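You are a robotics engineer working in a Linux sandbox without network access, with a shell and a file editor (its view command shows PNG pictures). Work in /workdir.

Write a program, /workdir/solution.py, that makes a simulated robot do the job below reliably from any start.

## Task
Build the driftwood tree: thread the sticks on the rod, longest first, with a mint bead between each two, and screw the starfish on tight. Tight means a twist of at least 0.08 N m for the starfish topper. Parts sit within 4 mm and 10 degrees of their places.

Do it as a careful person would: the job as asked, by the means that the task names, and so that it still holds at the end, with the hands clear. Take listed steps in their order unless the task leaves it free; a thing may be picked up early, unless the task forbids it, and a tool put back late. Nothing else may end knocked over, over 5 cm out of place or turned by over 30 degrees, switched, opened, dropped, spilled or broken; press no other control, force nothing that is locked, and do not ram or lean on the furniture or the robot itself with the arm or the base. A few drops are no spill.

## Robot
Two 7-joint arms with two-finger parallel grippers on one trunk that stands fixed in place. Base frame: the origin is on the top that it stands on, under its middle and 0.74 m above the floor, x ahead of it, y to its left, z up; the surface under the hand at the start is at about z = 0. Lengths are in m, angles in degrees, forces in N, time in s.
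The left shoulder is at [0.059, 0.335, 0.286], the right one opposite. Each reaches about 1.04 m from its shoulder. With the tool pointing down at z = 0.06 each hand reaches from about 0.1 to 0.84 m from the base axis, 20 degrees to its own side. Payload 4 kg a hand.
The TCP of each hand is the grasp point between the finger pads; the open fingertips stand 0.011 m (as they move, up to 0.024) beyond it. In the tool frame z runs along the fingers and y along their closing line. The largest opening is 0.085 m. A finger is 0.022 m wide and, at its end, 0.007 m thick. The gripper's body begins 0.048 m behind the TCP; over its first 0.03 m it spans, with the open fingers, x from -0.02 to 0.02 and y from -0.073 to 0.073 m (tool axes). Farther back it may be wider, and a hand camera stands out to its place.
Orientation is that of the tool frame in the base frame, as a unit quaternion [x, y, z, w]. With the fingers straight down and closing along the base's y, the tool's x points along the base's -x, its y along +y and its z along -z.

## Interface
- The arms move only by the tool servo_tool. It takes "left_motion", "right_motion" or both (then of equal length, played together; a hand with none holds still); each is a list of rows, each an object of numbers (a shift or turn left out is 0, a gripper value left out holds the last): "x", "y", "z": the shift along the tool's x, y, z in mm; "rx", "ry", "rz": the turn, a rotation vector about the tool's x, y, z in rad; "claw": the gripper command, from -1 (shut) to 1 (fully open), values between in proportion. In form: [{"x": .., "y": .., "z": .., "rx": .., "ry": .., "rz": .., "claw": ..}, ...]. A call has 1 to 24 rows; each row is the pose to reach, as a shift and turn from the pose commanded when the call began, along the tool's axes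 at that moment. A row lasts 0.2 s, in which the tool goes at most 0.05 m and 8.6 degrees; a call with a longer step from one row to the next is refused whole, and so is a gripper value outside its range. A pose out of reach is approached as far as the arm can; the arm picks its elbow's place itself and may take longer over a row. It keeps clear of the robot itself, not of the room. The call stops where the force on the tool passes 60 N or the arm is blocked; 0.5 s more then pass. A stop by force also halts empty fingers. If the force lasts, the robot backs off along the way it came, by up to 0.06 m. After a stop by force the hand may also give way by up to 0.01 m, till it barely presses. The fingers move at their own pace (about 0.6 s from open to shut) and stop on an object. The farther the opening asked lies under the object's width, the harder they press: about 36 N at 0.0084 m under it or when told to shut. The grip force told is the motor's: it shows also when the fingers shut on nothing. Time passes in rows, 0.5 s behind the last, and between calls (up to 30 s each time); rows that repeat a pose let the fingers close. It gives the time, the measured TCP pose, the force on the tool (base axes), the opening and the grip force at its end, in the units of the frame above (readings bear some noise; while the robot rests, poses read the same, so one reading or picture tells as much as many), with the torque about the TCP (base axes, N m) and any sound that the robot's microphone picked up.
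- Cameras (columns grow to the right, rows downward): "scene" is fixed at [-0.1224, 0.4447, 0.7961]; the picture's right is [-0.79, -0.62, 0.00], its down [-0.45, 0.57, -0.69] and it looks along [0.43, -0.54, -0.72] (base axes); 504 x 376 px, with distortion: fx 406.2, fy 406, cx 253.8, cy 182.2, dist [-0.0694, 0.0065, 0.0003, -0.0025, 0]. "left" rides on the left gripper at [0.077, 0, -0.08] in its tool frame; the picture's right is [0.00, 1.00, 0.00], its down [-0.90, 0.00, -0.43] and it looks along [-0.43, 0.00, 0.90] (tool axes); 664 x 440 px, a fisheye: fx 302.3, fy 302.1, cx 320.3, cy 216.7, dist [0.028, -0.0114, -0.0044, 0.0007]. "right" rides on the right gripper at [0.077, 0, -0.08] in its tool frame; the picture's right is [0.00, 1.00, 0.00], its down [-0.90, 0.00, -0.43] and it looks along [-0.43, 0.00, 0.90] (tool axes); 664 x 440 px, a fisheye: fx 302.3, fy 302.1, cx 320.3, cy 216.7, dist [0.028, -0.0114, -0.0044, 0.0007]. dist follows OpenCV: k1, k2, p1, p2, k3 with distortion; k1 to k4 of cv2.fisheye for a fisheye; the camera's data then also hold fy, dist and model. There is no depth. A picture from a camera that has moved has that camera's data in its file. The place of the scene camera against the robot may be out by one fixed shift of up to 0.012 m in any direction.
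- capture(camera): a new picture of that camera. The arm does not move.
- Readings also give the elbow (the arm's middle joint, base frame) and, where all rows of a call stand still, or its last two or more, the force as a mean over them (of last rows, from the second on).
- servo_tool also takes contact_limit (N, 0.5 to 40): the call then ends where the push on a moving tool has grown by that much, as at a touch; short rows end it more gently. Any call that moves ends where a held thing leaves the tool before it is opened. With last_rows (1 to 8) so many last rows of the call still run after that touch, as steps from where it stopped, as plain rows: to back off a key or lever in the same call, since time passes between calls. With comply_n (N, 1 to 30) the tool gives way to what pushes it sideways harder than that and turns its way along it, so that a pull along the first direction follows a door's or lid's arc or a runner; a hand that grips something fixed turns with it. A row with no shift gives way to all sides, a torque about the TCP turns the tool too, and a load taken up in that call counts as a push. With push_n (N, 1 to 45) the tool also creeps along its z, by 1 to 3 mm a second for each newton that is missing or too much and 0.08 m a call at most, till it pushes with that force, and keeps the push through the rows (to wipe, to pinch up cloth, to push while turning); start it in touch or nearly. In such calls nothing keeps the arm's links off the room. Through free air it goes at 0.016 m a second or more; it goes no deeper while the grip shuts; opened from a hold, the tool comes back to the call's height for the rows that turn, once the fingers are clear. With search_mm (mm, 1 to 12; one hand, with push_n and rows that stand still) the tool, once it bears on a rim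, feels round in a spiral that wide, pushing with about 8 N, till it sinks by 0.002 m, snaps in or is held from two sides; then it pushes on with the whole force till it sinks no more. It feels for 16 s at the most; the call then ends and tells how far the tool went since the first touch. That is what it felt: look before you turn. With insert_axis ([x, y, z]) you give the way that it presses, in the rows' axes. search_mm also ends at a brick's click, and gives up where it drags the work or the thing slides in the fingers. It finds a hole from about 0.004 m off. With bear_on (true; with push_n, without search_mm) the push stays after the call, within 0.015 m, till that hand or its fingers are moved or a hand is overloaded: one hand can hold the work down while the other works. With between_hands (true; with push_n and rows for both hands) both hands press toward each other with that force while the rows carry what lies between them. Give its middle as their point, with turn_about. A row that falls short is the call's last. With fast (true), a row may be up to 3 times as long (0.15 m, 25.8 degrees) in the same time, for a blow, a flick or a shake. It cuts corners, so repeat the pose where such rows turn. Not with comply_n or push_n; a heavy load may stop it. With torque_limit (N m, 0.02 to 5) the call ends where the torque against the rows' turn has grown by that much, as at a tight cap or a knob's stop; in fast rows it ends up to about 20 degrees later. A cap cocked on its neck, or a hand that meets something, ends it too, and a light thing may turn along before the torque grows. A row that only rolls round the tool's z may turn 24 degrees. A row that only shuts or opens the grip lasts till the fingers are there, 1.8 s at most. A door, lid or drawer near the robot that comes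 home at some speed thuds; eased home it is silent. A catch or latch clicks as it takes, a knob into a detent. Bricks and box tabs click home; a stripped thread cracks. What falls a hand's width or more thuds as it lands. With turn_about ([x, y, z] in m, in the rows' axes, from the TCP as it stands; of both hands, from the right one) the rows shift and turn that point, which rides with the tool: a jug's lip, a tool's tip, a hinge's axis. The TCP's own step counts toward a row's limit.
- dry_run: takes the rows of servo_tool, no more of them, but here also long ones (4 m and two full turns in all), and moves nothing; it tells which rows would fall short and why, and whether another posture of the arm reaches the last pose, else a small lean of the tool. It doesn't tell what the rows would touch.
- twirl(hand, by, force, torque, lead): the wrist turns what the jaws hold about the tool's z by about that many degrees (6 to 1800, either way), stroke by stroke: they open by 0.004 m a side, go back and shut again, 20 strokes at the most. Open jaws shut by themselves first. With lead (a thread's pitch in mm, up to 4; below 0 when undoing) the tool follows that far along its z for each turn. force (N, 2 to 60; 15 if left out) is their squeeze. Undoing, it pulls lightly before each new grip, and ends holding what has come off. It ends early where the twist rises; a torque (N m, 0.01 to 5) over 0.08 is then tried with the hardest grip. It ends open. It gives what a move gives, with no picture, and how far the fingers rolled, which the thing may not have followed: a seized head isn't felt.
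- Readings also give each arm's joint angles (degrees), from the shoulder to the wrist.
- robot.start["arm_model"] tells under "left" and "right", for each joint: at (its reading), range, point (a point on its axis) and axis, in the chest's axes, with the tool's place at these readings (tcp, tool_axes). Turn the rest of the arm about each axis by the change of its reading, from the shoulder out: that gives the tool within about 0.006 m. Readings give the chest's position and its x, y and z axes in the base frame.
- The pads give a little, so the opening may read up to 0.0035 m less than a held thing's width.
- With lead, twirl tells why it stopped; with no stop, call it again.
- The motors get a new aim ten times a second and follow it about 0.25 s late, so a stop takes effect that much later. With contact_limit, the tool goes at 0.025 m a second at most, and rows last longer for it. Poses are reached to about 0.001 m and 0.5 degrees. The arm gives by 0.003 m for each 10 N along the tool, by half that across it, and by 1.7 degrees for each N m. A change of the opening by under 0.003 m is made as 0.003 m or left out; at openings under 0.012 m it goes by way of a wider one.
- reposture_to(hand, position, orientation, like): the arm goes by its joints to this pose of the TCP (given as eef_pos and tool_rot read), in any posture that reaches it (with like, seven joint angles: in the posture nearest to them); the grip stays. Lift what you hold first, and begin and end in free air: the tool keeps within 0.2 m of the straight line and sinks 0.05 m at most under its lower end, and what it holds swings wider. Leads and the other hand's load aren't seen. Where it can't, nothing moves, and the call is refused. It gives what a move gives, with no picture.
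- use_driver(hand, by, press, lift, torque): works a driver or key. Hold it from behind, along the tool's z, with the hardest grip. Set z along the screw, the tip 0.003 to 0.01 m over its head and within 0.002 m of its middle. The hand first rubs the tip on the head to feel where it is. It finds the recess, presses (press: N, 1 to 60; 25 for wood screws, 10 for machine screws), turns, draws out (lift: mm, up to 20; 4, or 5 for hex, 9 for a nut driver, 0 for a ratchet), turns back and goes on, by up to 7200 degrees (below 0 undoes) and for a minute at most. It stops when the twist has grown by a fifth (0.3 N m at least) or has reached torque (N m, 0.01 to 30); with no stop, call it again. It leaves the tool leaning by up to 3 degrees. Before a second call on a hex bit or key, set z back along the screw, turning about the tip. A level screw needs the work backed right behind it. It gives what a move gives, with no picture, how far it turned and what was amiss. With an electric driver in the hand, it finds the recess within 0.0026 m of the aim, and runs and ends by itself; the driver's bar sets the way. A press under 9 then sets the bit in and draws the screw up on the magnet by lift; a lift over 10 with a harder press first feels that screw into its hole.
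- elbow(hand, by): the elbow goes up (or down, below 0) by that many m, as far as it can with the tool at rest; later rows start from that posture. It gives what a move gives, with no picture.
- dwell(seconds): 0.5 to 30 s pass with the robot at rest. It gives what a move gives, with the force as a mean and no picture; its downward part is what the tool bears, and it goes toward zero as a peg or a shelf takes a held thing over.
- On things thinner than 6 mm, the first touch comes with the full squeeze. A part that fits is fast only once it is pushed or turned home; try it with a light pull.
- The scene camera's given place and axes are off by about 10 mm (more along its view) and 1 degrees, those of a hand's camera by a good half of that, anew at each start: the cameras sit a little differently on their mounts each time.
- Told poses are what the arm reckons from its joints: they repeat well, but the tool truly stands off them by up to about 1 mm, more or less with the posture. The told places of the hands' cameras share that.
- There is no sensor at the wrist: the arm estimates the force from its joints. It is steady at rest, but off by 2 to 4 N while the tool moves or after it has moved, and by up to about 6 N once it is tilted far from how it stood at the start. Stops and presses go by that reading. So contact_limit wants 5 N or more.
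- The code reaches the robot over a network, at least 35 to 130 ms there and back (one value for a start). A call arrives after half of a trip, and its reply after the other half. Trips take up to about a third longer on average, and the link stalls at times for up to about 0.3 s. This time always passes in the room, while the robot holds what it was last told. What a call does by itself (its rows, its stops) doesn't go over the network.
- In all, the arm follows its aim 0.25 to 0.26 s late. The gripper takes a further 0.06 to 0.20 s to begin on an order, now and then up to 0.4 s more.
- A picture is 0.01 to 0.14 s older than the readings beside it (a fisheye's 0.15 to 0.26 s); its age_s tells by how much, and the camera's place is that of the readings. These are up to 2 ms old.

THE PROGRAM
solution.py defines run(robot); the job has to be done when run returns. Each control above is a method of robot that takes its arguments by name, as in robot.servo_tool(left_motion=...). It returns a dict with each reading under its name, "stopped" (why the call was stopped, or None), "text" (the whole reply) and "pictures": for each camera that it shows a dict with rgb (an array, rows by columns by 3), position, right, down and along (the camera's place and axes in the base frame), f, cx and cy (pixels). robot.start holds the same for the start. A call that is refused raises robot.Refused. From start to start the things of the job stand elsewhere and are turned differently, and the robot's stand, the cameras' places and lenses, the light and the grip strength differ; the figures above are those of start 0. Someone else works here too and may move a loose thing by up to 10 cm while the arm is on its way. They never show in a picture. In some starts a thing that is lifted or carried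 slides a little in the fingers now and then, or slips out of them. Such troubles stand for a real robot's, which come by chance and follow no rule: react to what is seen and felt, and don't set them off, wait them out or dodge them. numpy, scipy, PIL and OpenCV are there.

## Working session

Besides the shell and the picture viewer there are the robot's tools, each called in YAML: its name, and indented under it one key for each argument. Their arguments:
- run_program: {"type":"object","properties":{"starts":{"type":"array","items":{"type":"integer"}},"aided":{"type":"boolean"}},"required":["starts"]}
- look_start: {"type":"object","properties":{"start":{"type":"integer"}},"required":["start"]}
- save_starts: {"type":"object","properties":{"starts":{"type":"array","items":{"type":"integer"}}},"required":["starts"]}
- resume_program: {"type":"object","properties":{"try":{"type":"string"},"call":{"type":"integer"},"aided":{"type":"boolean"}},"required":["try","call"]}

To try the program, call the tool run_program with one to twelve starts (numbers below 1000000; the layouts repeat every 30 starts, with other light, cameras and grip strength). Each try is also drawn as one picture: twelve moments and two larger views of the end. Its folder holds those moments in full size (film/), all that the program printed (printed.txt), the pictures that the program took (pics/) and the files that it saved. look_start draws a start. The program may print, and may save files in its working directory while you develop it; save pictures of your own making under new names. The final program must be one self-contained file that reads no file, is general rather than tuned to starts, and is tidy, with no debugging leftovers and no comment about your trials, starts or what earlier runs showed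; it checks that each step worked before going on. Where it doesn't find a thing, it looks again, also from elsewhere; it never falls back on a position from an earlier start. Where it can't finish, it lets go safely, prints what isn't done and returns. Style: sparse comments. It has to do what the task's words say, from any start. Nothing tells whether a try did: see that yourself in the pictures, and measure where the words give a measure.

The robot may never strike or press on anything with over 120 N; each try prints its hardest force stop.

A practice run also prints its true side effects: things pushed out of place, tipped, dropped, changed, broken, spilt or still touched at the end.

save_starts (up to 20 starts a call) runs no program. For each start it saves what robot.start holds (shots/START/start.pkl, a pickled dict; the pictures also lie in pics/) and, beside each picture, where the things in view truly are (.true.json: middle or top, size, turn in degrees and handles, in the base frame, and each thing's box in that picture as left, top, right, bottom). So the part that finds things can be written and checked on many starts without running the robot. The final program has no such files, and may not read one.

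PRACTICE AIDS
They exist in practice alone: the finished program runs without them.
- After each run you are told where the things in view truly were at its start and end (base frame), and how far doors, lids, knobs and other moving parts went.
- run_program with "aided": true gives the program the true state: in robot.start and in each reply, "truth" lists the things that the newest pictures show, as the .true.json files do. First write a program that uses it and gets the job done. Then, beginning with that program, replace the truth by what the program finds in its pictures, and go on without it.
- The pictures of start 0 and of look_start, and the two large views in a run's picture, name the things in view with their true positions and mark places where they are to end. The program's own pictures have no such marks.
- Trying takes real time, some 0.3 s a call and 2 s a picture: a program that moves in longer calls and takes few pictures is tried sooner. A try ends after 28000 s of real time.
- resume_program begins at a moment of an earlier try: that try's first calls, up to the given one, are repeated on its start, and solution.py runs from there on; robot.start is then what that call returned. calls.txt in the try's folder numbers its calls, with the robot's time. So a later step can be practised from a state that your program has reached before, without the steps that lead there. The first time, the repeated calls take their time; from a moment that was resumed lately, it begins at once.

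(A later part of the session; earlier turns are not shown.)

```bash
cd /workdir && cat mk.sh && ./mk.sh final && wc solution.py && sed -n 1,420p solution.py
```

```text
#!/bin/bash
cd /workdir
if [ "$1" = final ]; then cat src/[a-e]_*.py | grep -v '^ *TRACE(' > solution.py; else cat src/*.py > solution.py; fi
python3 -m py_compile solution.py && wc -l solution.py
1484 solution.py
 1484  8546 70107 solution.py
"""Builds the driftwood tree: sticks and beads onto the rod, then the starfish."""
import contextlib
import functools
import itertools
import time
from dataclasses import dataclass, replace

import cv2
import numpy as np
from scipy.optimize import least_squares
from scipy.spatial.transform import Rotation

# The kit, in metres. FAN is each stick's turn in the leaflet's view from above.
BOARD_SIZE, BOARD_TOP = (0.26, 0.68), 0.012
FOOT_SIZE, FOOT_TOP, ROD_TOP = 0.11, 0.052, 0.218
STICK_LENGTHS = (0.190, 0.165, 0.140, 0.115, 0.090, 0.065)
STICK_WIDTH, STICK_HEIGHT = 0.025, 0.013
BEAD_WIDTH, BEAD_HEIGHT = 0.022, 0.016
BEAD_SIZE = (BEAD_WIDTH, BEAD_WIDTH, BEAD_HEIGHT)
HOLE, STUD, PITCH = 0.008, 0.0105, 0.001  # STUD is the length of the rod's thinner, threaded end
STAR_SIZE = (0.054, 0.016, 0.064)
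STAR_HUB = np.array([0, 0, 0.0036])
STAR_ARMS = np.array([[np.sin(a), 0, np.cos(a)] for a in np.radians(range(0, 360, 72))])
STAR_TIPS = STAR_HUB + 0.027 * STAR_ARMS
PEG_AT, PEG_TOP = np.array([0.06, -0.115]), 0.02
LABEL_AT, LABEL_SIZE = np.array([-0.117, 0]), (0.022, 0.12)
LEAFLET_LEAN = 27
FAN = (8, -24, 20, -10, 28, -6)

# The robot. A pose is x, y, z of the TCP, then yaw (the heading from the camera
# to the fingers), lean (above 0 the camera is low) and roll, in degrees.
SIDES = {"left": 1, "right": -1}
UPPER_ARM, FOREARM, HAND = 0.4208, 0.3143, 0.3095
PAD_HALF, SLACK, HOVER = 0.011, 0.014, 0.07
CAMERA_AT = np.array([0.077, 0.0, -0.08])
REACH = np.array([1, 1, 1, 0.003, 0.004, 0.004])  # about how far the hand sweeps per unit of a pose
CAMERA_AXES = Rotation.from_euler("xyz", [-25.5, 0, 90], degrees=True).as_matrix()
UP = np.array([0.0, 0.0, 1.0])
FINGERS_DOWN = np.diag([-1.0, 1.0, -1.0])
STROKE_ENDS = {"left": 30, "right": 135}  # the yaw at which a half turn of the starfish ends
SNUG, TIGHT = 0.45, 0.5  # N m; the arm's own estimate wavers by up to 0.3 while it turns
TRIES = 8


class Trouble(Exception):
    """A step did not work."""


def wrap(angle, period=360.0):
    return (angle + period / 2) % period - period / 2


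def unit(v):
    return v / np.linalg.norm(v, axis=-1, keepdims=True)


def heading(yaw):
    return np.array([np.cos(np.radians(yaw)), np.sin(np.radians(yaw)), 0.0])


def bearing(v):
    return float(np.degrees(np.arctan2(v[1], v[0])))


def turned(yaw, pitch=0.0, roll=0.0):
    return Rotation.from_euler("ZYX", [yaw, pitch, roll], degrees=True).as_matrix()


def tool_axes(pose):
    angles = np.asarray(pose, float)[..., 3:] * [1, -1, 1]
    return Rotation.from_euler("ZYX", angles, degrees=True).as_matrix() @ FINGERS_DOWN


def pose_from(position, axes):
    angles = Rotation.from_matrix(axes @ FINGERS_DOWN).as_euler("ZYX", degrees=True)
    return np.r_[position, angles * [1, -1, 1]]


def pose_with(tool_point, place, yaw, lean, roll=0.0):
    """The pose that brings a point of the tool to a place."""
    pose = np.r_[place, yaw, lean, roll].astype(float)
    pose[:3] -= tool_axes(pose) @ tool_point
    return pose


def shifted(pose, by):
    return np.r_[pose[:3] + by, pose[3:]]


def finger_tip(width):
    return np.sqrt(0.057 ** 2 - (width / 2 - 0.006) ** 2) - 0.033


def hand_balls(width):
    """Balls (x, y, z, radius) that cover the hand, in the tool frame."""
    half, tip = 500 * width, 1000 * finger_tip(width)
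    balls = [(-43, 0, -104, 25), (86, -9, -103, 20), (86, 9, -103, 20), (55, 0, -112, 14)]
    balls += [(58, y, -155, 28) for y in (-22, 22)]
    balls += [(0, y, z, 22) for y in (-28, 0, 28) for z in (-68, -90)]
    balls += [(0, 0, z, 47) for z in (-130, -170, -215, -260, -310)]
    for s in (1, -1):
        balls += [(x, s * (half + 3.5), tip - 3.5, 4) for x in (-8, 0, 8)]
        balls += [(x, s * (half + 7), tip - back, 7.5) for x in (-5, 5) for back in (12, 23, 35)]
        for x in (-7, 7):
            balls += [(x, s * (half + 12), tip - 49, 10), (x, s * (half + 25), tip - 52, 10),
                      (x, s * (38 + 0.55 * half), tip - 70, 11), (x, s * (53 + 0.25 * half), -70, 12)]
    return np.array(balls) / 1000


def shoulder_of(side):
    return np.array([0.06, 0.33 * side, 0.2858])


def arm_posture(side, poses):
    """Elbow, wrist and joint angles for each pose, with the elbow up."""
    axes = tool_axes(poses)
    shoulder = shoulder_of(side)
    wrist = poses[:, :3] - HAND * axes[:, :, 2]
    span = np.linalg.norm(wrist - shoulder, axis=1, keepdims=True)
    out = (wrist - shoulder) / span
    hinge = unit(np.cross(UP, out))
    along = np.minimum((UPPER_ARM ** 2 - FOREARM ** 2 + span ** 2) / (2 * span * UPPER_ARM), 1)
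    upper = along * out + np.sqrt(1 - along ** 2) * np.cross(out, hinge)
    elbow = shoulder + UPPER_ARM * upper
    fore = unit(wrist - elbow)
    t = np.stack([np.cross(hinge, fore), hinge, fore], 1) @ axes
    joints = [-side * np.arctan2(out[:, 1], out[:, 0]),
              np.arctan2((upper * np.cross(hinge, UP)).sum(1), upper[:, 2]),
              np.zeros(len(poses)),
              np.arccos(np.clip((upper * fore).sum(1), -1, 1)),
              side * np.arctan2(t[:, 1, 2], t[:, 0, 2]),
              np.arccos(np.clip(t[:, 2, 2], -1, 1)),
              side * np.arctan2(-t[:, 2, 1], t[:, 2, 0])]
    return elbow, wrist, np.degrees(joints).T


def joint_room(joints):
    """How far postures are from the ends of a comfortable range, in degrees."""
    j = abs(joints.T)
    return np.min([88 - j[0], 2 * (joints[:, 1] + 34), 3 * (141 - j[3]), j[3] - 35,
                   155 - j[4], 2 * (j[5] - 10), 114 - j[5], 135 - j[6]], 0)


def box_gaps(balls, boxes):
    """The least gap between each set of balls (sets, balls, 4) and the boxes (centre, axes, size)."""
    gaps = np.full(len(balls), np.inf)
    for centre, axes, size in boxes:
        over = abs((balls[..., :3] - centre) @ axes) - np.asarray(size) / 2
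        gap = np.linalg.norm(np.maximum(over, 0), axis=-1) + np.minimum(over.max(-1), 0)
        gaps = np.minimum(gaps, (gap - balls[..., 3]).min(-1))
    return gaps


@dataclass(eq=False)
class Part:
    """A part's box: x runs along it, z along its hole. It is sure when seen to rest upright on the ground."""
    kind: str
    centre: np.ndarray
    axes: np.ndarray
    size: tuple
    sure: bool = True

    @property
    def box(self):
        return self.centre, self.axes, self.size

    @property
    def yaw(self):
        return bearing(self.axes[:, 0])

    @property
    def upright(self):
        return abs(self.axes[2, 2]) > 0.97

    @property
    def top(self):
        return self.centre + self.axes[:, 2] * self.size[2] / 2

    @property
    def bottom(self):
        return self.centre - self.axes[:, 2] * self.size[2] / 2

    @property
    def tips(self):
        return self.centre + STAR_TIPS @ self.axes.T if self.kind == "starfish" else []

    @property
    def balls(self):
        radius = max(self.size[1:]) / 2
        reach = max(0.0, self.size[0] / 2 - radius)
        spots = np.linspace(-reach, reach, 1 + int(np.ceil(reach / 0.008)))
        return np.array([[*(self.centre + s * self.axes[:, 0]), radius] for s in spots])

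    def in_tool(self, pose):
        axes = tool_axes(pose)
        return replace(self, centre=axes.T @ (self.centre - pose[:3]), axes=axes.T @ self.axes)

    def in_room(self, pose):
        axes = tool_axes(pose)
        return replace(self, centre=pose[:3] + axes @ self.centre, axes=axes @ self.axes)

    def carrier(self, centre, axes):
        """For a part in the tool frame, the hand's pose that gives it this centre and these axes."""
        tool = axes @ self.axes.T
        return pose_from(centre - tool @ self.centre, tool)


class View:
    """A hand camera's picture. The arm's measured mount corrects the camera's told place."""

    def __init__(self, picture, arm):
        self.picture, self.arm = picture, arm
        self.width = arm.width
        self.told = np.array([picture["right"], picture["down"], picture["along"]], float).T
        tool = self.told @ CAMERA_AXES.T
        self.pose = pose_from(np.array(picture["position"]) - tool @ CAMERA_AT, tool)
        rgb = np.array(picture["rgb"], np.float32)
        rgb[..., 0] += 4 * np.clip(rgb[..., 0] - 247, 0, None)  # clipped red was brighter still
        smooth = np.log(cv2.GaussianBlur(rgb, (0, 0), 0.8) + 4)
        # Brightness, redness and blueness, all as logarithms.
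        self.tones = np.dstack([np.log(rgb.mean(2) + 12), smooth[..., 0] - smooth[..., 1], smooth[..., 2] - smooth[..., 1]])

    @property
    def origin(self):
        return np.array(self.picture["position"]) + self.told @ self.arm.mount[:3]

    @property
    def axes(self):
        return self.told @ Rotation.from_rotvec(self.arm.mount[3:]).as_matrix()

    def stretch(self, angle):
        return 1 + sum(k * angle ** (2 * i + 2) for i, k in enumerate(self.picture["dist"]))

    def pixels(self, points):
        p = self.picture
        c = (points - self.origin) @ self.axes
        radius = np.hypot(c[..., :1], c[..., 1:2]) + 1e-12
        angle = np.minimum(np.arctan2(radius, c[..., 2:]), 1.4)
        return [p["cx"], p["cy"]] + c[..., :2] / radius * angle * self.stretch(angle) * [p["f"], p["fy"]]

    def rays(self, pixels):
        p = self.picture
        flat = (pixels - np.array([p["cx"], p["cy"]])) / [p["f"], p["fy"]]
        angle = radius = np.linalg.norm(flat, axis=-1, keepdims=True) + 1e-12
        for _ in range(6):
            angle = radius / self.stretch(angle)
        return np.concatenate([np.sin(angle) * flat / radius, np.cos(angle)], -1) @ self.axes.T

    def on_level(self, point, z):
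        """Where the line of sight through a point meets a height."""
        ray = point - self.origin
        return self.origin + ray * (z - self.origin[2]) / ray[2]

    def sample(self, image, points, outside=0.0):
        uv = self.pixels(points).astype(np.float32)
        return cv2.remap(image, uv[..., 0], uv[..., 1], cv2.INTER_LINEAR, borderValue=outside)

    def unhidden(self):
        """1 where the picture shows the room, 0 on the fingers and outside the lens."""
        p = self.picture
        mask = np.zeros(self.tones.shape[:2], np.float32)
        cv2.circle(mask, (int(p["cx"]), int(p["cy"])), int(1.08 * p["f"]), 1, -1)
        balls = hand_balls(self.width)
        balls = balls[balls[:, 2] > -0.075]
        centres = self.pose[:3] + balls[:, :3] @ tool_axes(self.pose).T
        radii = p["f"] * (balls[:, 3] + 0.003) / np.linalg.norm(centres - self.origin, axis=1)
        for (u, v), radius in zip(self.pixels(centres), radii):
            cv2.circle(mask, (int(u), int(v)), int(radius), 0, -1)
        return mask

    def clear_of(self, boxes):
        """Like unhidden, but also 0 where the picture shows one of the boxes."""
        rows, cols = self.unhidden.shape
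        rays = self.rays(np.dstack(np.meshgrid(np.arange(0.5, cols, 2), np.arange(0.5, rows, 2))))
        clear = np.ones(rays.shape[:2], np.float32)
        for centre, axes, size in boxes:
            ends = [((centre - self.origin) @ axes + way * np.array(size) / 2) / (rays @ axes + 1e-12) for way in (1, -1)]
            clear *= np.minimum(*ends).max(-1).clip(0) > np.maximum(*ends).min(-1)
        return self.unhidden * cv2.resize(clear, (cols, rows))

    def balance(self, middle):
        """Makes the tones relative to the board's, as last seen where little of it shows."""
        points = grid([*middle, BOARD_TOP], BOARD_SIZE[0] / 2 - 0.015, BOARD_SIZE[1] / 2 - 0.015, 0.004)
        shown = self.sample(self.unhidden, points) > 0.99
        shown &= abs(points[..., :2] - middle).max(-1) > FOOT_SIZE / 2 + 0.015
        shown &= unit(self.origin - points)[..., 2] > 0.35
        tones = self.sample(self.tones, points)[shown]
        if len(tones) > 1200:
            yellow = tones[:, 1] + tones[:, 2]
            self.arm.board_tone = np.median(tones[abs(yellow - np.percentile(yellow, 30)) < 0.05], 0)
        self.tones = self.tones - self.arm.board_tone.astype(np.float32)
        return self


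def grid(centre, half_x, half_y, step, axes=np.eye(3)):
    """Points of a plane; x runs along the columns."""
    x, y = (np.arange(-round(half / step), round(half / step) + 1) * step for half in (half_x, half_y))
    return np.asarray(centre) + x[None, :, None] * axes[:, 0] + y[:, None, None] * axes[:, 1]


def summit(score, points, at=None):
    """The point of a grid where a score peaks, between the cells."""
    row, col = at or np.array(np.unravel_index(score[1:-1, 1:-1].argmax(), score[1:-1, 1:-1].shape)) + 1
    point = points[row, col].copy()
    for r, c in ((1, 0), (0, 1)):
        before, peak, after = score[row - r, col - c], score[row, col], score[row + r, col + c]
        offset = (after - before) / (2 * max(2 * peak - before - after, 1e-9))
        point += np.clip(offset, -1, 1) * (points[row + r, col + c] - points[row, col])
    return point, float(score[row, col])


def disc_contrast(image, radius):
    """How much darker than its rim a disc (radius in cells) is, everywhere."""
    reach = int(1.5 * radius) + 1
    far = np.hypot(*np.mgrid[-reach:reach + 1, -reach:reach + 1]) / radius
    used = (far > 0.4) & (far < 1.5)
    kernel = np.clip((far - 1) / 0.15, -1, 1)
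    kernel = (kernel - kernel[used].mean()) * used
    return cv2.filter2D(image, -1, 2 * kernel / abs(kernel).sum())


def find_foot(view):
    """The middle of the slate's top: a square, darker and bluer than what lies on its four sides."""
    step = 0.002
    points = grid([0.35, 0, FOOT_TOP], 0.28, 0.4, step)
    tones = view.sample(view.tones, points)
    shown = view.sample(view.unhidden, points)
    side = round(FOOT_SIZE / step)

    def contrast(image):
        sides = [np.roll(cv2.blur(image, size), way * (side // 2 + 10), axis)
                 for axis, size in enumerate(((side, 19), (19, side))) for way in (1, -1)]
        return np.clip(cv2.blur(image, (side, side)) - np.max(sides, 0), 0, None)

    score = np.sqrt(contrast(tones[..., 2]) * contrast(-tones[..., 0])) * (cv2.blur(shown, (side + 10,) * 2) > 0.99)
    centre, sureness = summit(score, points)
    if sureness < 0.2:
        return None
    for yaw in (0, 90):
        edges = []
        for way in (turned(yaw), turned(yaw + 180)):
            strip = grid(centre + way[:, 0] * FOOT_SIZE / 2, 0.014, 0.03, 0.00025, way)
            profile = view.sample(view.tones, strip).mean(0) @ [1, 0, -1]
            rise = np.convolve(np.gradient(profile), np.hanning(9), "same")
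            weight = np.clip(rise - rise.max() / 2, 0, None)
            # Where the camera sees a side wall, that edge is not the top's.
            if (view.origin - centre) @ way[:, 0] < FOOT_SIZE / 2:
                edges.append(weight @ strip.mean(0) / weight.sum() - way[:, 0] * FOOT_SIZE / 2)
        centre = np.mean(edges, 0)
    return centre


def find_rod_tip(view, near):
    step = 0.0002
    points = grid([*near, ROD_TOP], 0.008, 0.008, step)
    score = -disc_contrast(view.sample(view.tones, points)[..., 0], 0.0028 / step)
    return summit(score[25:-25, 25:-25], points[25:-25, 25:-25])


def ramp(value, low, high):
    return np.clip((value - low) / (high - low), 0, 1)


def likeness(kind, tones):
    """How much tones look like a kind of part, or like the starfish's brass socket."""
    light, red, blue = np.moveaxis(tones, -1, 0)
    if kind == "stick":
        colour = ramp(blue, 0.02, 0.08) * ramp(blue, 0.26, 0.2) * ramp(red, -0.17, -0.11) * ramp(red, 0.08, 0.04)
    elif kind == "bead":
        colour = ramp(1.5 * red + blue, -0.08, -0.22) * ramp(blue, 0, 0.06)
    elif kind == "starfish":
        colour = ramp(red, 0.13, 0.3)
    else:
        colour = ramp(red + blue, -0.08, -0.3) * ramp(blue, -0.1, -0.25)
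    return colour * ramp(light, -1.6, -1.3)


def find_holes(view, centre, half_x, half_y, z=BOARD_TOP + STICK_HEIGHT):
    """Dark round spots on a level, each with whether mint lies round it."""
    step = 0.0005
    points = grid([*centre, z], half_x + 0.01, half_y + 0.01, step)
    tones = view.sample(view.tones, points)
    shown = view.sample(view.unhidden, points) > 0.99
    score = disc_contrast(tones[..., 0], HOLE / 2 / step)
    peaks = (score == cv2.dilate(score, np.ones((21, 21)))) & (score > 0.15)
    turns = np.linspace(0, 2 * np.pi, 16, endpoint=False)
    ring = np.round(0.0065 / step * np.array([np.sin(turns), np.cos(turns)])).astype(int)
    holes = []
    for row, col in np.argwhere(peaks[20:-20, 20:-20]) + 20:
        rim = tones[row + ring[0], col + ring[1]]
        dark = tones[row - 3:row + 4, col - 3:col + 4, 0].mean()
        light = np.median(rim[:, 0])
        if shown[row + ring[0], col + ring[1]].all() and rim[:, 0].min() - dark > max(0.3, 0.6 * (light - dark)):
            holes.append((summit(score, points, (row, col))[0], bool(np.median(rim[:, 1]) < -0.12)))
    return holes


def hole_near(view, part, reach):
    """A point on the line of sight to a part's hole, even from low down, or None."""
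    step = 0.0004
    sight = unit(view.origin - part.top)
    across = unit(np.cross(part.axes[:, 2], sight))
    squash = max(sight @ part.axes[:, 2], 0.3)
    points = grid(part.top, 0.014, reach / squash + 0.008, step, np.c_[across, np.cross(sight, across) * squash])
    light = view.sample(view.tones, points)[..., 0]
    soft = cv2.blur(light, (5, 5))
    rim = np.min([np.roll(soft, np.round(16 * heading(a)[:2]).astype(int), (0, 1)) for a in range(0, 360, 45)], 0)
    score = disc_contrast(light, HOLE / 2 / step) * (cv2.dilate(rim - soft, np.ones((7, 7))) > 0.15)
    point, contrast = summit(score[18:-18, 18:-18], points[18:-18, 18:-18])
    return point if contrast > 0.15 else None


def still_there(view, part, boxes):
    """False only where the view shows the part's place, unhidden by the boxes, without it."""
    sight = np.linspace(np.r_[view.origin, 0], np.r_[part.top, 0.005], 30)
    if box_gaps(sight[None], boxes)[0] < 0 or view.sample(view.unhidden, part.top[None, None]) < 1:
        return True
    if part.kind == "stick":
        hole = hole_near(view, part, 0.004)
```

```bash
cd /workdir && sed -n 420,900p solution.py
```

```text
        hole = hole_near(view, part, 0.004)
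        return hole is not None and abs(hole - part.top)[2] < 0.002
    tones = view.sample(view.tones, grid(part.centre + 0.003 * part.axes[:, 2], 0.005, 0.005, 0.001))
    return likeness(part.kind, tones).mean() > 0.4


def adjust(arm, sightings, heights):
    """Fits the camera's mount and some points of known height to sightings (view, point's index, pixel)."""
    def misses(x):
        arm.mount = x[:6] / 1000
        points = x[6:].reshape(-1, 3) / 1000
        seen = [view.pixels(points[[k for v, k, _ in sightings if v is view]]) for view in views]
        return np.r_[(np.concatenate(seen) - wanted).ravel(), x[:6] / 25, (points[:, 2] - heights) * 500]

    views = list(dict.fromkeys(view for view, _, _ in sightings))
    wanted = np.array([v.pixels(point) for view in views for v, _, point in sightings if v is view])
    guess = [np.mean([point for _, i, point in sightings if i == k], 0) for k in range(len(heights))]
    fit = least_squares(misses, 1000 * np.r_[arm.mount, np.ravel(guess)], loss="soft_l1", f_scale=0.4)
    error = float(np.median(abs(misses(fit.x)[:wanted.size])))
    return fit.x[6:].reshape(-1, 3) / 1000, error


def calibrate(arm, views):
    """Measures the camera's mount and the rod's place from views over the rod and over the parts."""
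    def feet():
        found = [(view, 0, find_foot(view)) for view in views]
        return [s for s in found if s[2] is not None and abs(s[2] - s[0].origin)[:2].max() < FOOT_SIZE / 2]

    if len(feet()) < 3:
        raise Trouble(f"the {arm.name} camera does not show the slate foot")
    points, error = adjust(arm, feet(), [FOOT_TOP])
    for reach in (0.018, 0.006):
        sightings, points = feet(), [np.r_[points[0, :2], FOOT_TOP]]
        for view in views:
            for hole, mint in find_holes(view, points[0][:2], BOARD_SIZE[0] / 2 - 0.01, BOARD_SIZE[1] / 2):
                hole = view.on_level(hole, BOARD_TOP + (BEAD_HEIGHT if mint else STICK_HEIGHT))
                if unit(view.origin - hole)[2] < 0.74:
                    continue
                apart = np.linalg.norm(np.array(points) - hole, axis=1)
                if apart.min() > reach:
                    points.append(hole)
                sightings.append((view, int(apart.argmin()) if apart.min() <= reach else len(apart), hole))
        points, error = adjust(arm, sightings, np.array(points)[:, 2])
    tips = [find_rod_tip(view, points[0, :2]) for view, index, _ in sightings if index == 0]
    tips = [tip[:2] for tip, sureness in tips if sureness > 0.05]
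    if error > 1 or not tips:
        raise Trouble(f"the {arm.name} camera's views of the rod do not agree")
    arm.rod = np.mean(tips + [points[0, :2]], 0)


def fit_stick(view, centre, length=None):
    """The stick that lies round a hole, or None."""
    step = 0.002
    wood = np.where(view.unhidden > 0, likeness("stick", view.tones), np.float32("nan"))

    def strip_at(yaw, half):
        return view.sample(wood, grid(centre, half, 0.024, step, turned(yaw)), np.nan)

    def alone(strip):
        """Leaves out the neighbours: they have no twin across the hole."""
        return np.fmin(strip, strip[::-1, ::-1])

    def ridge(strip, choose):
        return choose(*(strip[9:16].mean(0) - side.mean(0) for side in (strip[:3], strip[-3:])))

    def strength(yaw, half):
        rise = ridge(alone(strip_at(yaw, half)), np.fmin)
        return np.nansum(rise) / len(rise)

    yaw = max(range(0, 180, 4), key=lambda a: strength(a, 0.05))
    height = strength(yaw, 0.026)
    if height < 0.3:
        return None
    along, across = np.arange(-55, 56) * step, np.arange(-10, 11) * step
    for _ in range(3):
        strip = strip_at(yaw, along[-1])
        rise = ridge(strip, np.fmax) - height / 2
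        ends = []
        for run in (rise[55:], rise[55::-1]):
            end = np.nancumsum(run).argmax()
            if end < 52 and np.isfinite(run[end:end + 3]).all():
                ends.append((end + 0.5) * step)
        whole = len(ends) == 2 and np.ptp(ends) < 0.014
        measured = length or (sum(ends) if whole else 2 * min(ends, default=0.06))
        strip = alone(strip)
        weight = np.clip((strip[2:-2] - strip[9:16].mean(0)) / height + 0.75, 0, 0.5)
        used = (abs(along) < measured / 2 - 0.005) & (abs(along) > 0.008) & (weight.sum(0) > 1)
        if used.sum() > 8:
            line = np.polyfit(along[used], across @ weight[:, used] / weight[:, used].sum(0), 1)
            yaw += np.degrees(np.arctan(line[0]))
    size = min(STICK_LENGTHS, key=lambda size: abs(size - measured))
    return Part("stick", centre, turned(yaw), (size, STICK_WIDTH, STICK_HEIGHT), sure=whole)


def flat_parts(view, middle, centre, half_x, half_y, length=None):
    """The sticks and beads in an area that lie with their holes up."""
    parts = []
    for hole, mint in find_holes(view, centre, half_x, half_y):
        ground = ground_under(hole, middle)
        if mint:
            centre = view.on_level(hole, ground + BEAD_HEIGHT) - UP * BEAD_HEIGHT / 2
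            parts.append(Part("bead", centre, np.eye(3), BEAD_SIZE))
        else:
            parts.append(fit_stick(view, view.on_level(hole, ground + STICK_HEIGHT) - UP * STICK_HEIGHT / 2, length))
    return [part for part in parts if part]


def parts_with_holes(views, middle):
    """Every whole sighting of a flat part; first those that the most and the steepest views agree on."""
    sightings = [(unit(view.origin - part.centre)[2] ** 6, part) for view in views
                 for part in flat_parts(view, middle, middle - [0.02, 0], 0.19, 0.44) if part.sure]

    def support(weight, part):
        return weight + sum(more for more, other in sightings
                            if other.size == part.size and np.linalg.norm(other.centre - part.centre) < 0.008)

    return [part for _, part in sorted(sightings, key=lambda sighting: -support(*sighting))]


def shows(view, part):
    points = grid(part.top, part.size[0] / 2 - 0.008, part.size[1] / 2 - 0.005, 0.002, part.axes)
    return likeness(part.kind, view.sample(view.tones, points)).mean() > 0.75


def ground_under(point, middle):
    off = abs(point[:2] - middle)
    if off.max() < FOOT_SIZE / 2:
        return FOOT_TOP
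    return BOARD_TOP if (off < np.array(BOARD_SIZE) / 2).all() else 0.0


def find_leaflet(views, middle):
    """The box of the leaflet, from its white lower edge on the table behind the board."""
    points = grid([middle[0] + 0.175, middle[1], 0], 0.04, 0.36, 0.001)[::5]
    edge = []
    for view in views:
        white = view.sample(view.tones, points)[..., 2] > 0.1
        shown = view.sample(view.unhidden, points).min(1) > 0.99
        first = np.cumsum(0.5 - white, axis=1).argmax(1)
        edge += [points[row, first[row]] for row in np.flatnonzero(shown & (first < white.shape[1] - 10))]
    if len(edge) < 40:
        raise Trouble("the leaflet is not in view")
    x, y = np.array(edge)[:, :2].T
    lines = itertools.product(np.arange(-0.1, 0.1, 0.004), np.arange(x.min(), x.max(), 0.001))
    on = max((abs(x - x0 - slope * (y - middle[1])) < 0.002 for slope, x0 in lines), key=np.sum)
    line = np.polyfit(y[on], x[on], 1)
    low, high = np.percentile(y[on], (0.5, 99.5))
    axes = turned(-np.degrees(np.arctan(line[0])), LEAFLET_LEAN)
    foot = np.array([np.polyval(line, (low + high) / 2), (low + high) / 2, 0])
    return foot + axes @ [0.02, 0, 0.15], axes, (0.04, high - low + 0.03, 0.3)


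def filling(part):
    """Balls that fill a part round its middle, and which of them are brass."""
    if part.kind == "stick":
        end = 500 * part.size[0] - 6
        balls = [(x, y, 0, 6.5) for x in np.linspace(-end, end, int(end / 3)) for y in (-5, 5)]
    elif part.kind == "bead":
        balls = [(*(out * heading(a)[:2]), z, radius) for a in range(0, 360, 30)
                 for out, z, radius in ((3, 0, 8), (6.2, 4.5, 3.5), (6.2, -4.5, 3.5))]
    else:
        balls = [(*(1000 * STAR_HUB + s * arm), min(7.0, 1.5 + 0.26 * (27 - s)))
                 for arm in STAR_ARMS for s in (3, 7, 11, 14, 17, 19.5, 22, 24, 25.5, 27)]
    socket = [(*(4.3 * heading(a)[:2]), z, 3) for a in range(0, 360, 45) for z in (-29, -25.5, -22, -18.5, -15)]
    filled = np.array(balls + socket * (part.kind == "starfish")) / 1000
    return filled, np.arange(len(filled)) >= len(balls)


def sight_of(part, view, clear):
    """Rays round a part; for each, whether it is clear, and how much the picture is like the part and like brass."""
    half = max(part.size) / 2 + 0.014
    points = grid(part.centre, half, half, half / 46, np.linalg.svd([part.centre - view.origin])[2][::-1].T)
    tones = view.sample(view.tones, points)
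    shown = view.sample(clear, points) > 0.99
    brass = likeness("socket", tones) * shown * (part.kind == "starfish")
    return view.origin, unit(points - view.origin), shown, np.maximum(likeness(part.kind, tones) * shown, brass), brass


def fit_outline(part, sights, placing, guesses):
    """The part placed so that its outline fits the sights best, and the share of it that doesn't fit.

    placing maps a list of numbers to a centre and axes.
    """
    balls, socket = filling(part)

    def gaps(x, origin, rays):
        centre, axes = placing(x)
        to = centre + balls[:, :3] @ axes.T - origin
        return np.sqrt(abs((to ** 2).sum(1) - (rays @ to.T) ** 2)) - balls[:, 3]

    def misses(x, samples, soft):
        out = []
        for origin, rays, alike, brass in samples:
            gap = gaps(x, origin, rays)
            out += [0.5 - 0.5 * np.tanh(gap.min(1) / soft) - alike,
                    brass * (0.5 + 0.5 * np.tanh(gap[:, socket].min(1, initial=1) / soft))]
        return np.concatenate(out)

    rough = [(origin, rays[::3, ::3][shown[::3, ::3]], *(cv2.blur(m, (5, 5))[::3, ::3][shown[::3, ::3]] for m in masks))
             for origin, rays, shown, *masks in sights]
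    soft = 0.001 + max(part.size) / 40
    fits = [least_squares(misses, guess, args=(rough, soft), method="lm", ftol=1e-3) for guess in guesses]
    x = min(fits, key=lambda fit: fit.cost).x
    fine = []
    for origin, rays, shown, alike, brass in sights:
        used = shown & (gaps(x, origin, rays).min(-1) < np.where(alike > 0.5, 0.012, 0.004))
        fine.append((origin, rays[used], alike[used], brass[used]))
    area = sum(alike.sum() for _, _, alike, _ in fine)
    if area < 20:
        return part, np.inf
    best = least_squares(misses, x, args=(fine, soft / 3), method="lm", ftol=1e-4)
    centre, axes = placing(best.x)
    return replace(part, centre=centre, axes=axes), 2 * best.cost / area


def spot(part, looks, middle, leaflet):
    """Roughly where the looks (view, mask) agree on a part's colour and size, or None."""
    step = 0.004
    images = [np.dstack([likeness(part.kind, view.tones) * clear, clear]) for view, clear in looks]
    cells = grid([0, 0, 0], part.size[0] / 2 + 0.024, part.size[0] / 2 + 0.024, step)
    kernels = {}
    for yaw in range(0, 180, 10):
        over = (abs(cells @ turned(yaw)) - np.array(part.size) / 2)[..., :2].max(-1)
        inside, rim = over < 0, (over > 0.006) & (over < 0.02)
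        kernels[yaw] = inside / inside.sum() - rim / rim.sum()
    options = []
    for z in np.arange(0.008, 0.12 if part.kind == "stick" else 0.08, 0.008):
        points = grid([*middle, z], 0.3, 0.6, step)
        alike, shown = np.moveaxis(sum(view.sample(image, points) for (view, _), image in zip(looks, images)), -1, 0)
        depth, aside, _ = np.moveaxis((points - leaflet[0]) @ leaflet[1], -1, 0)
        free = (depth < -leaflet[2][0] / 2 - 0.004) | (abs(aside) > leaflet[2][1] / 2)
        solid = ramp(alike / np.maximum(shown, 2), 0.5, 0.85) * free
        options += [(*summit(cv2.filter2D(solid, -1, kernel), points), yaw) for yaw, kernel in kernels.items()]
    centre, score, yaw = max(options, key=lambda option: option[1])
    return replace(part, centre=centre, axes=turned(yaw), sure=False) if score > 0.12 else None


def outline(part, looks, middle):
    """A roughly known part as it stands or lies, and the share of it that doesn't fit."""
    sights = [sight for sight in (sight_of(part, *look) for look in looks) if sight[3].sum() > 100]
    if len(sights) < 2:
        return part, np.inf
    near = 1000 * part.centre
    turns = {"stick": [(part.yaw, pitch, 0) for pitch in (-20, 0, 20)],
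             "bead": [(yaw, 0, 80) for yaw in range(0, 180, 45)],
             "starfish": [(yaw, 0, 70) for yaw in range(0, 360, 45)]}[part.kind]
    found, misfit = fit_outline(replace(part, sure=False), sights, lambda x: (x[:3] / 1000, turned(*x[3:])),
                                [[*near, *turn] for turn in turns])
    if part.kind == "stick":
        found.axes = turned(found.yaw, -np.degrees(np.arcsin(found.axes[2, 0])))
    if part.kind == "bead":
        across = unit(np.cross(found.axes[:, 2], UP))
        found.axes = np.c_[across, np.cross(found.axes[:, 2], across), found.axes[:, 2]]
    if part.kind == "starfish":
        grounds = {ground_under(part.centre + 0.017 * heading(a), middle) for a in range(45, 360, 90)}
        standing, miss = min((fit_outline(replace(part, sure=True), sights,
                                          lambda x, z=ground + part.size[2] / 2: (np.r_[x[:2] / 1000, z], turned(x[2])),
                                          [[*near[:2], yaw] for yaw in range(0, 180, 45)]) for ground in grounds),
                             key=lambda fit: fit[1])
        if miss < 1.3 * misfit or found.axes[2, 2] > 0.97:
            found, misfit = standing, miss
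    return found, misfit


class Link:
    """The robot and its newest readings."""

    def __init__(self, robot):
        self.robot = robot
        self.state = robot.start

    def call(self, control, **arguments):
        try:
            self.state = getattr(self.robot, control)(**arguments)
        except self.robot.Refused as refusal:
            raise Trouble(f"{control} was refused: {refusal}") from refusal
        return self.state


def steps(start, goal, stride, swing=6.5):
    """Poses from start (left out) to goal, at most a stride and a swing apart."""
    change = goal - start
    count = int(max(1, np.ceil(np.linalg.norm(change[:3]) / stride), np.ceil(np.linalg.norm(change[3:]) / swing)))
    return start + change * np.arange(1, count + 1)[:, None] / count


class Arm:
    def __init__(self, link, name):
        self.link, self.name, self.side = link, name, SIDES[name]
        self.mount = np.zeros(6)
        self.board_tone = np.zeros(3)
        self.rod = None
        self.load = None

    def reading(self, key):
        return np.array(self.link.state[f"{self.name}_{key}"], float)

    @property
    def pose(self):
        return pose_from(self.reading("eef_pos"), Rotation.from_quat(self.reading("tool_rot")).as_matrix())

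    @property
    def width(self):
        return float(self.reading("width"))

    def servo(self, rows, **options):
        """Plays rows and returns why they were stopped, or None."""
        return self.link.call("servo_tool", **{f"{self.name}_motion": rows}, **options)["stopped"]

    def follow(self, poses, **options):
        for batch in np.array_split(poses, -(-len(poses) // 24)):
            here = self.pose
            axes = tool_axes(here)
            shifts = 1000 * (batch[:, :3] - here[:3]) @ axes
            turns = Rotation.from_matrix(axes.T @ tool_axes(batch)).as_rotvec()
            rows = [dict(zip(("x", "y", "z", "rx", "ry", "rz"), row)) for row in np.c_[shifts, turns].tolist()]
            stopped = self.servo(rows, **options)
            if stopped:
                return stopped
        return None

    def line(self, goal, stride=0.03, **options):
        here = self.pose
        return self.follow(steps(here, np.r_[goal[:3], here[3:] + wrap(goal[3:] - here[3:])], stride), **options)

    def lower(self, pose, stages):
        """Goes down to heights over a pose, each with its stride and contact limit. Tells if it was stopped."""
        return any(self.line(shifted(pose, UP * height), stride, contact_limit=limit)
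                   for height, stride, limit in stages if self.pose[2] > pose[2] + height)

    def feel_for_hole(self, reach):
        self.servo([{}] * 3, push_n=5, search_mm=reach, insert_axis=(-UP @ tool_axes(self.pose)).tolist())

    def touch(self, pose, height):
        """Comes down on a pose from a height over it. Returns the hand's z where it is stopped."""
        if height:
            self.line(shifted(self.pose, UP * max(0, pose[2] + height - self.pose[2])))
            self.line(shifted(pose, UP * height), stride=0.003, contact_limit=8)
        self.lower(pose, [(-0.012, 0.0008, 6)])
        self.check_grip()
        return self.pose[2]

    def screw(self, angle, stride, twist):
        """Turns clockwise about the rod. Tells if the twist stopped it."""
        axis = np.r_[self.rod - self.pose[:2], 0] @ tool_axes(self.pose)
        angles = np.linspace(0, angle, round(angle / stride) + 1)[1:]
        stopped = self.servo([{"rz": np.radians(a), "z": 1000 * PITCH * a / 360} for a in angles],
                             torque_limit=twist, turn_about=axis.tolist())
        if stopped and "torque" not in stopped:
            raise Trouble(f"the {self.name} hand was stopped: {stopped}")
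        return bool(stopped)

    @property
    def slipped(self):
        return self.width < 0.008 or "left the tool" in (self.link.state["stopped"] or "")

    def check_grip(self):
        if self.slipped:
            kind, self.load = self.load.kind, None
            raise Trouble(f"the {kind} slipped out of the fingers")

    def let_go(self):
        self.open(self.width + SLACK)
        self.load = None

    def raise_elbow(self, gap):
        """Undoes the elbow's sideways drift, if the gap round the hand allows for its swaying meanwhile."""
        pose = self.pose
        joints = arm_posture(self.side, pose[None])[2][0]
        drift = abs(self.reading("joint angles") - joints).max()
        if drift > 16 and gap > 0.007 + (drift / 280) ** 2:
            with contextlib.suppress(Trouble):
                self.link.call("reposture_to", hand=self.name, position=pose[:3].tolist(),
                               orientation=self.reading("tool_rot").tolist(), like=joints.tolist())

    def open(self, width):
        self.servo([{"claw": float(min(1.0, width / 0.0425 - 1))}])

    def shut(self):
        self.servo([{"claw": -1.0}] * 2)

    def look(self):
        time.sleep(0.5)
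        return View(self.link.robot.capture(camera=self.name)["pictures"][self.name], self)


def limb_box(a, b, width):
    along = unit(b - a)
    across = unit(np.cross(along, [0.3, 1.0, 0.1]))
    axes = np.c_[along, across, np.cross(along, across)]
    return (a + b) / 2, axes, (np.linalg.norm(b - a) + width, width, width)


def arm_boxes(arm):
    pose, elbow = arm.pose, arm.reading("elbow")
    axes = tool_axes(pose)
    return [(pose[:3] + axes @ [0, 0, -0.03], axes, (0.04, 0.15, 0.11)),
            (pose[:3] + axes @ [0.025, 0, -0.21], axes, (0.17, 0.11, 0.26)),
            limb_box(elbow, pose[:3] - HAND * axes[:, 2], 0.14), limb_box(elbow, shoulder_of(arm.side), 0.14)]


def block(x, y, size_x, size_y, bottom, top):
    return np.array([x, y, (bottom + top) / 2]), np.eye(3), (size_x, size_y, top - bottom)


def padded(part):
    return part.centre, part.axes, np.add(part.size, [0.008, 0.012, 0.004])


class Bench:
    """What stands where, and the arms' ways between those things."""

    def __init__(self, arms):
        self.arms = arms
        self.middle = None
        self.leaflet = None
        self.loose = []
        self.misses = []  # the grasps that have failed since the last one that worked
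        self.built = 0

    @property
    def places(self):
        """The parts of the finished tree, from the bottom up."""
        parts, seat = [], FOOT_TOP
        for length, fan in zip(STICK_LENGTHS, FAN):
            layers = [("bead", BEAD_SIZE), ("stick", (length, STICK_WIDTH, STICK_HEIGHT))]
            for kind, size in layers if parts else layers[1:]:
                parts.append(Part(kind, np.r_[self.middle, seat + size[2] / 2], turned(90 + fan), size))
                seat += size[2]
        return parts + [Part("starfish", np.r_[self.middle, ROD_TOP + STAR_SIZE[2] / 2], turned(90), STAR_SIZE)]

    def doubted(self, part):
        return any(np.linalg.norm(miss.part.centre[:2] - part.centre[:2]) < 0.015 for miss in self.misses)

    def board(self):
        return block(*self.middle, *BOARD_SIZE, 0, BOARD_TOP)

    def ground(self):
        return [block(0.3, 0, 3, 3, -0.5, 0), self.board()]

    def tree(self, finished=False):
        layers = self.places[:-1 if finished else self.built]
        return [block(*self.middle, 0.008, 0.008, 0, ROD_TOP)] + [padded(part) for part in layers]

    def foot(self):
        return [block(*self.middle, FOOT_SIZE, FOOT_SIZE, 0, FOOT_TOP),
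                block(*self.middle, FOOT_SIZE + 0.014, FOOT_SIZE + 0.014, 0, BOARD_TOP + 0.01)]

    def fixtures(self):
        """The peg on the board, the limits of the work space and the robot's stand."""
        x, y = self.middle
        return [block(*self.middle + PEG_AT, 0.008, 0.008, 0, PEG_TOP),
                block(x + 0.86, y, 1, 3, 0, 2), block(x, y - 1.14, 3, 1, 0, 2),
                block(0, 0, 0.09, 0.09, 0, 1), block(0, 0, 0.18, 0.12, 0, 0.12),
                block(0.06, 0.33, 0.1, 0.1, 0, 0.3), block(0.06, -0.33, 0.1, 0.1, 0, 0.3)]

    def surroundings(self, *but):
        return [part.box for part in self.loose if part not in but] + [self.leaflet] + self.fixtures()

    def obstacles(self, *but, finished=False):
        return self.foot() + self.tree(finished) + self.surroundings(*but)

    def other(self, arm):
        return self.arms[0] if arm is self.arms[1] else self.arms[1]

    def leeway(self, arm, poses, balls, boxes):
        """For each pose, the gap to the boxes (behind the fingers, also to the ground) and the room in the joints."""
        elbow, wrist, joints = arm_posture(arm.side, poses)
        hand = poses[:, None, :3] + balls[:, :3] @ tool_axes(poses).transpose(0, 2, 1)
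        limbs = [elbow + t * (wrist - elbow) for t in (0, 0.25, 0.5, 0.75)] + [(2 * elbow + shoulder_of(arm.side)) / 3]
        centres = np.concatenate([hand, np.stack(limbs, 1)], 1)
        radii = np.broadcast_to(np.r_[balls[:, 3], [0.055] * len(limbs)][:, None], centres.shape[:2] + (1,))
        placed = np.concatenate([centres, radii], 2)
        body = placed[:, np.flatnonzero(balls[:, 2] < -0.06)]
        return np.minimum(box_gaps(placed, boxes), box_gaps(body, self.ground())), joint_room(joints)

    def clearance(self, arm, poses):
        """The leeway of the hand as it is, with its load, from everything."""
        balls = hand_balls(arm.width)
        if arm.load is not None:
            balls = np.r_[balls, arm.load.balls]
```

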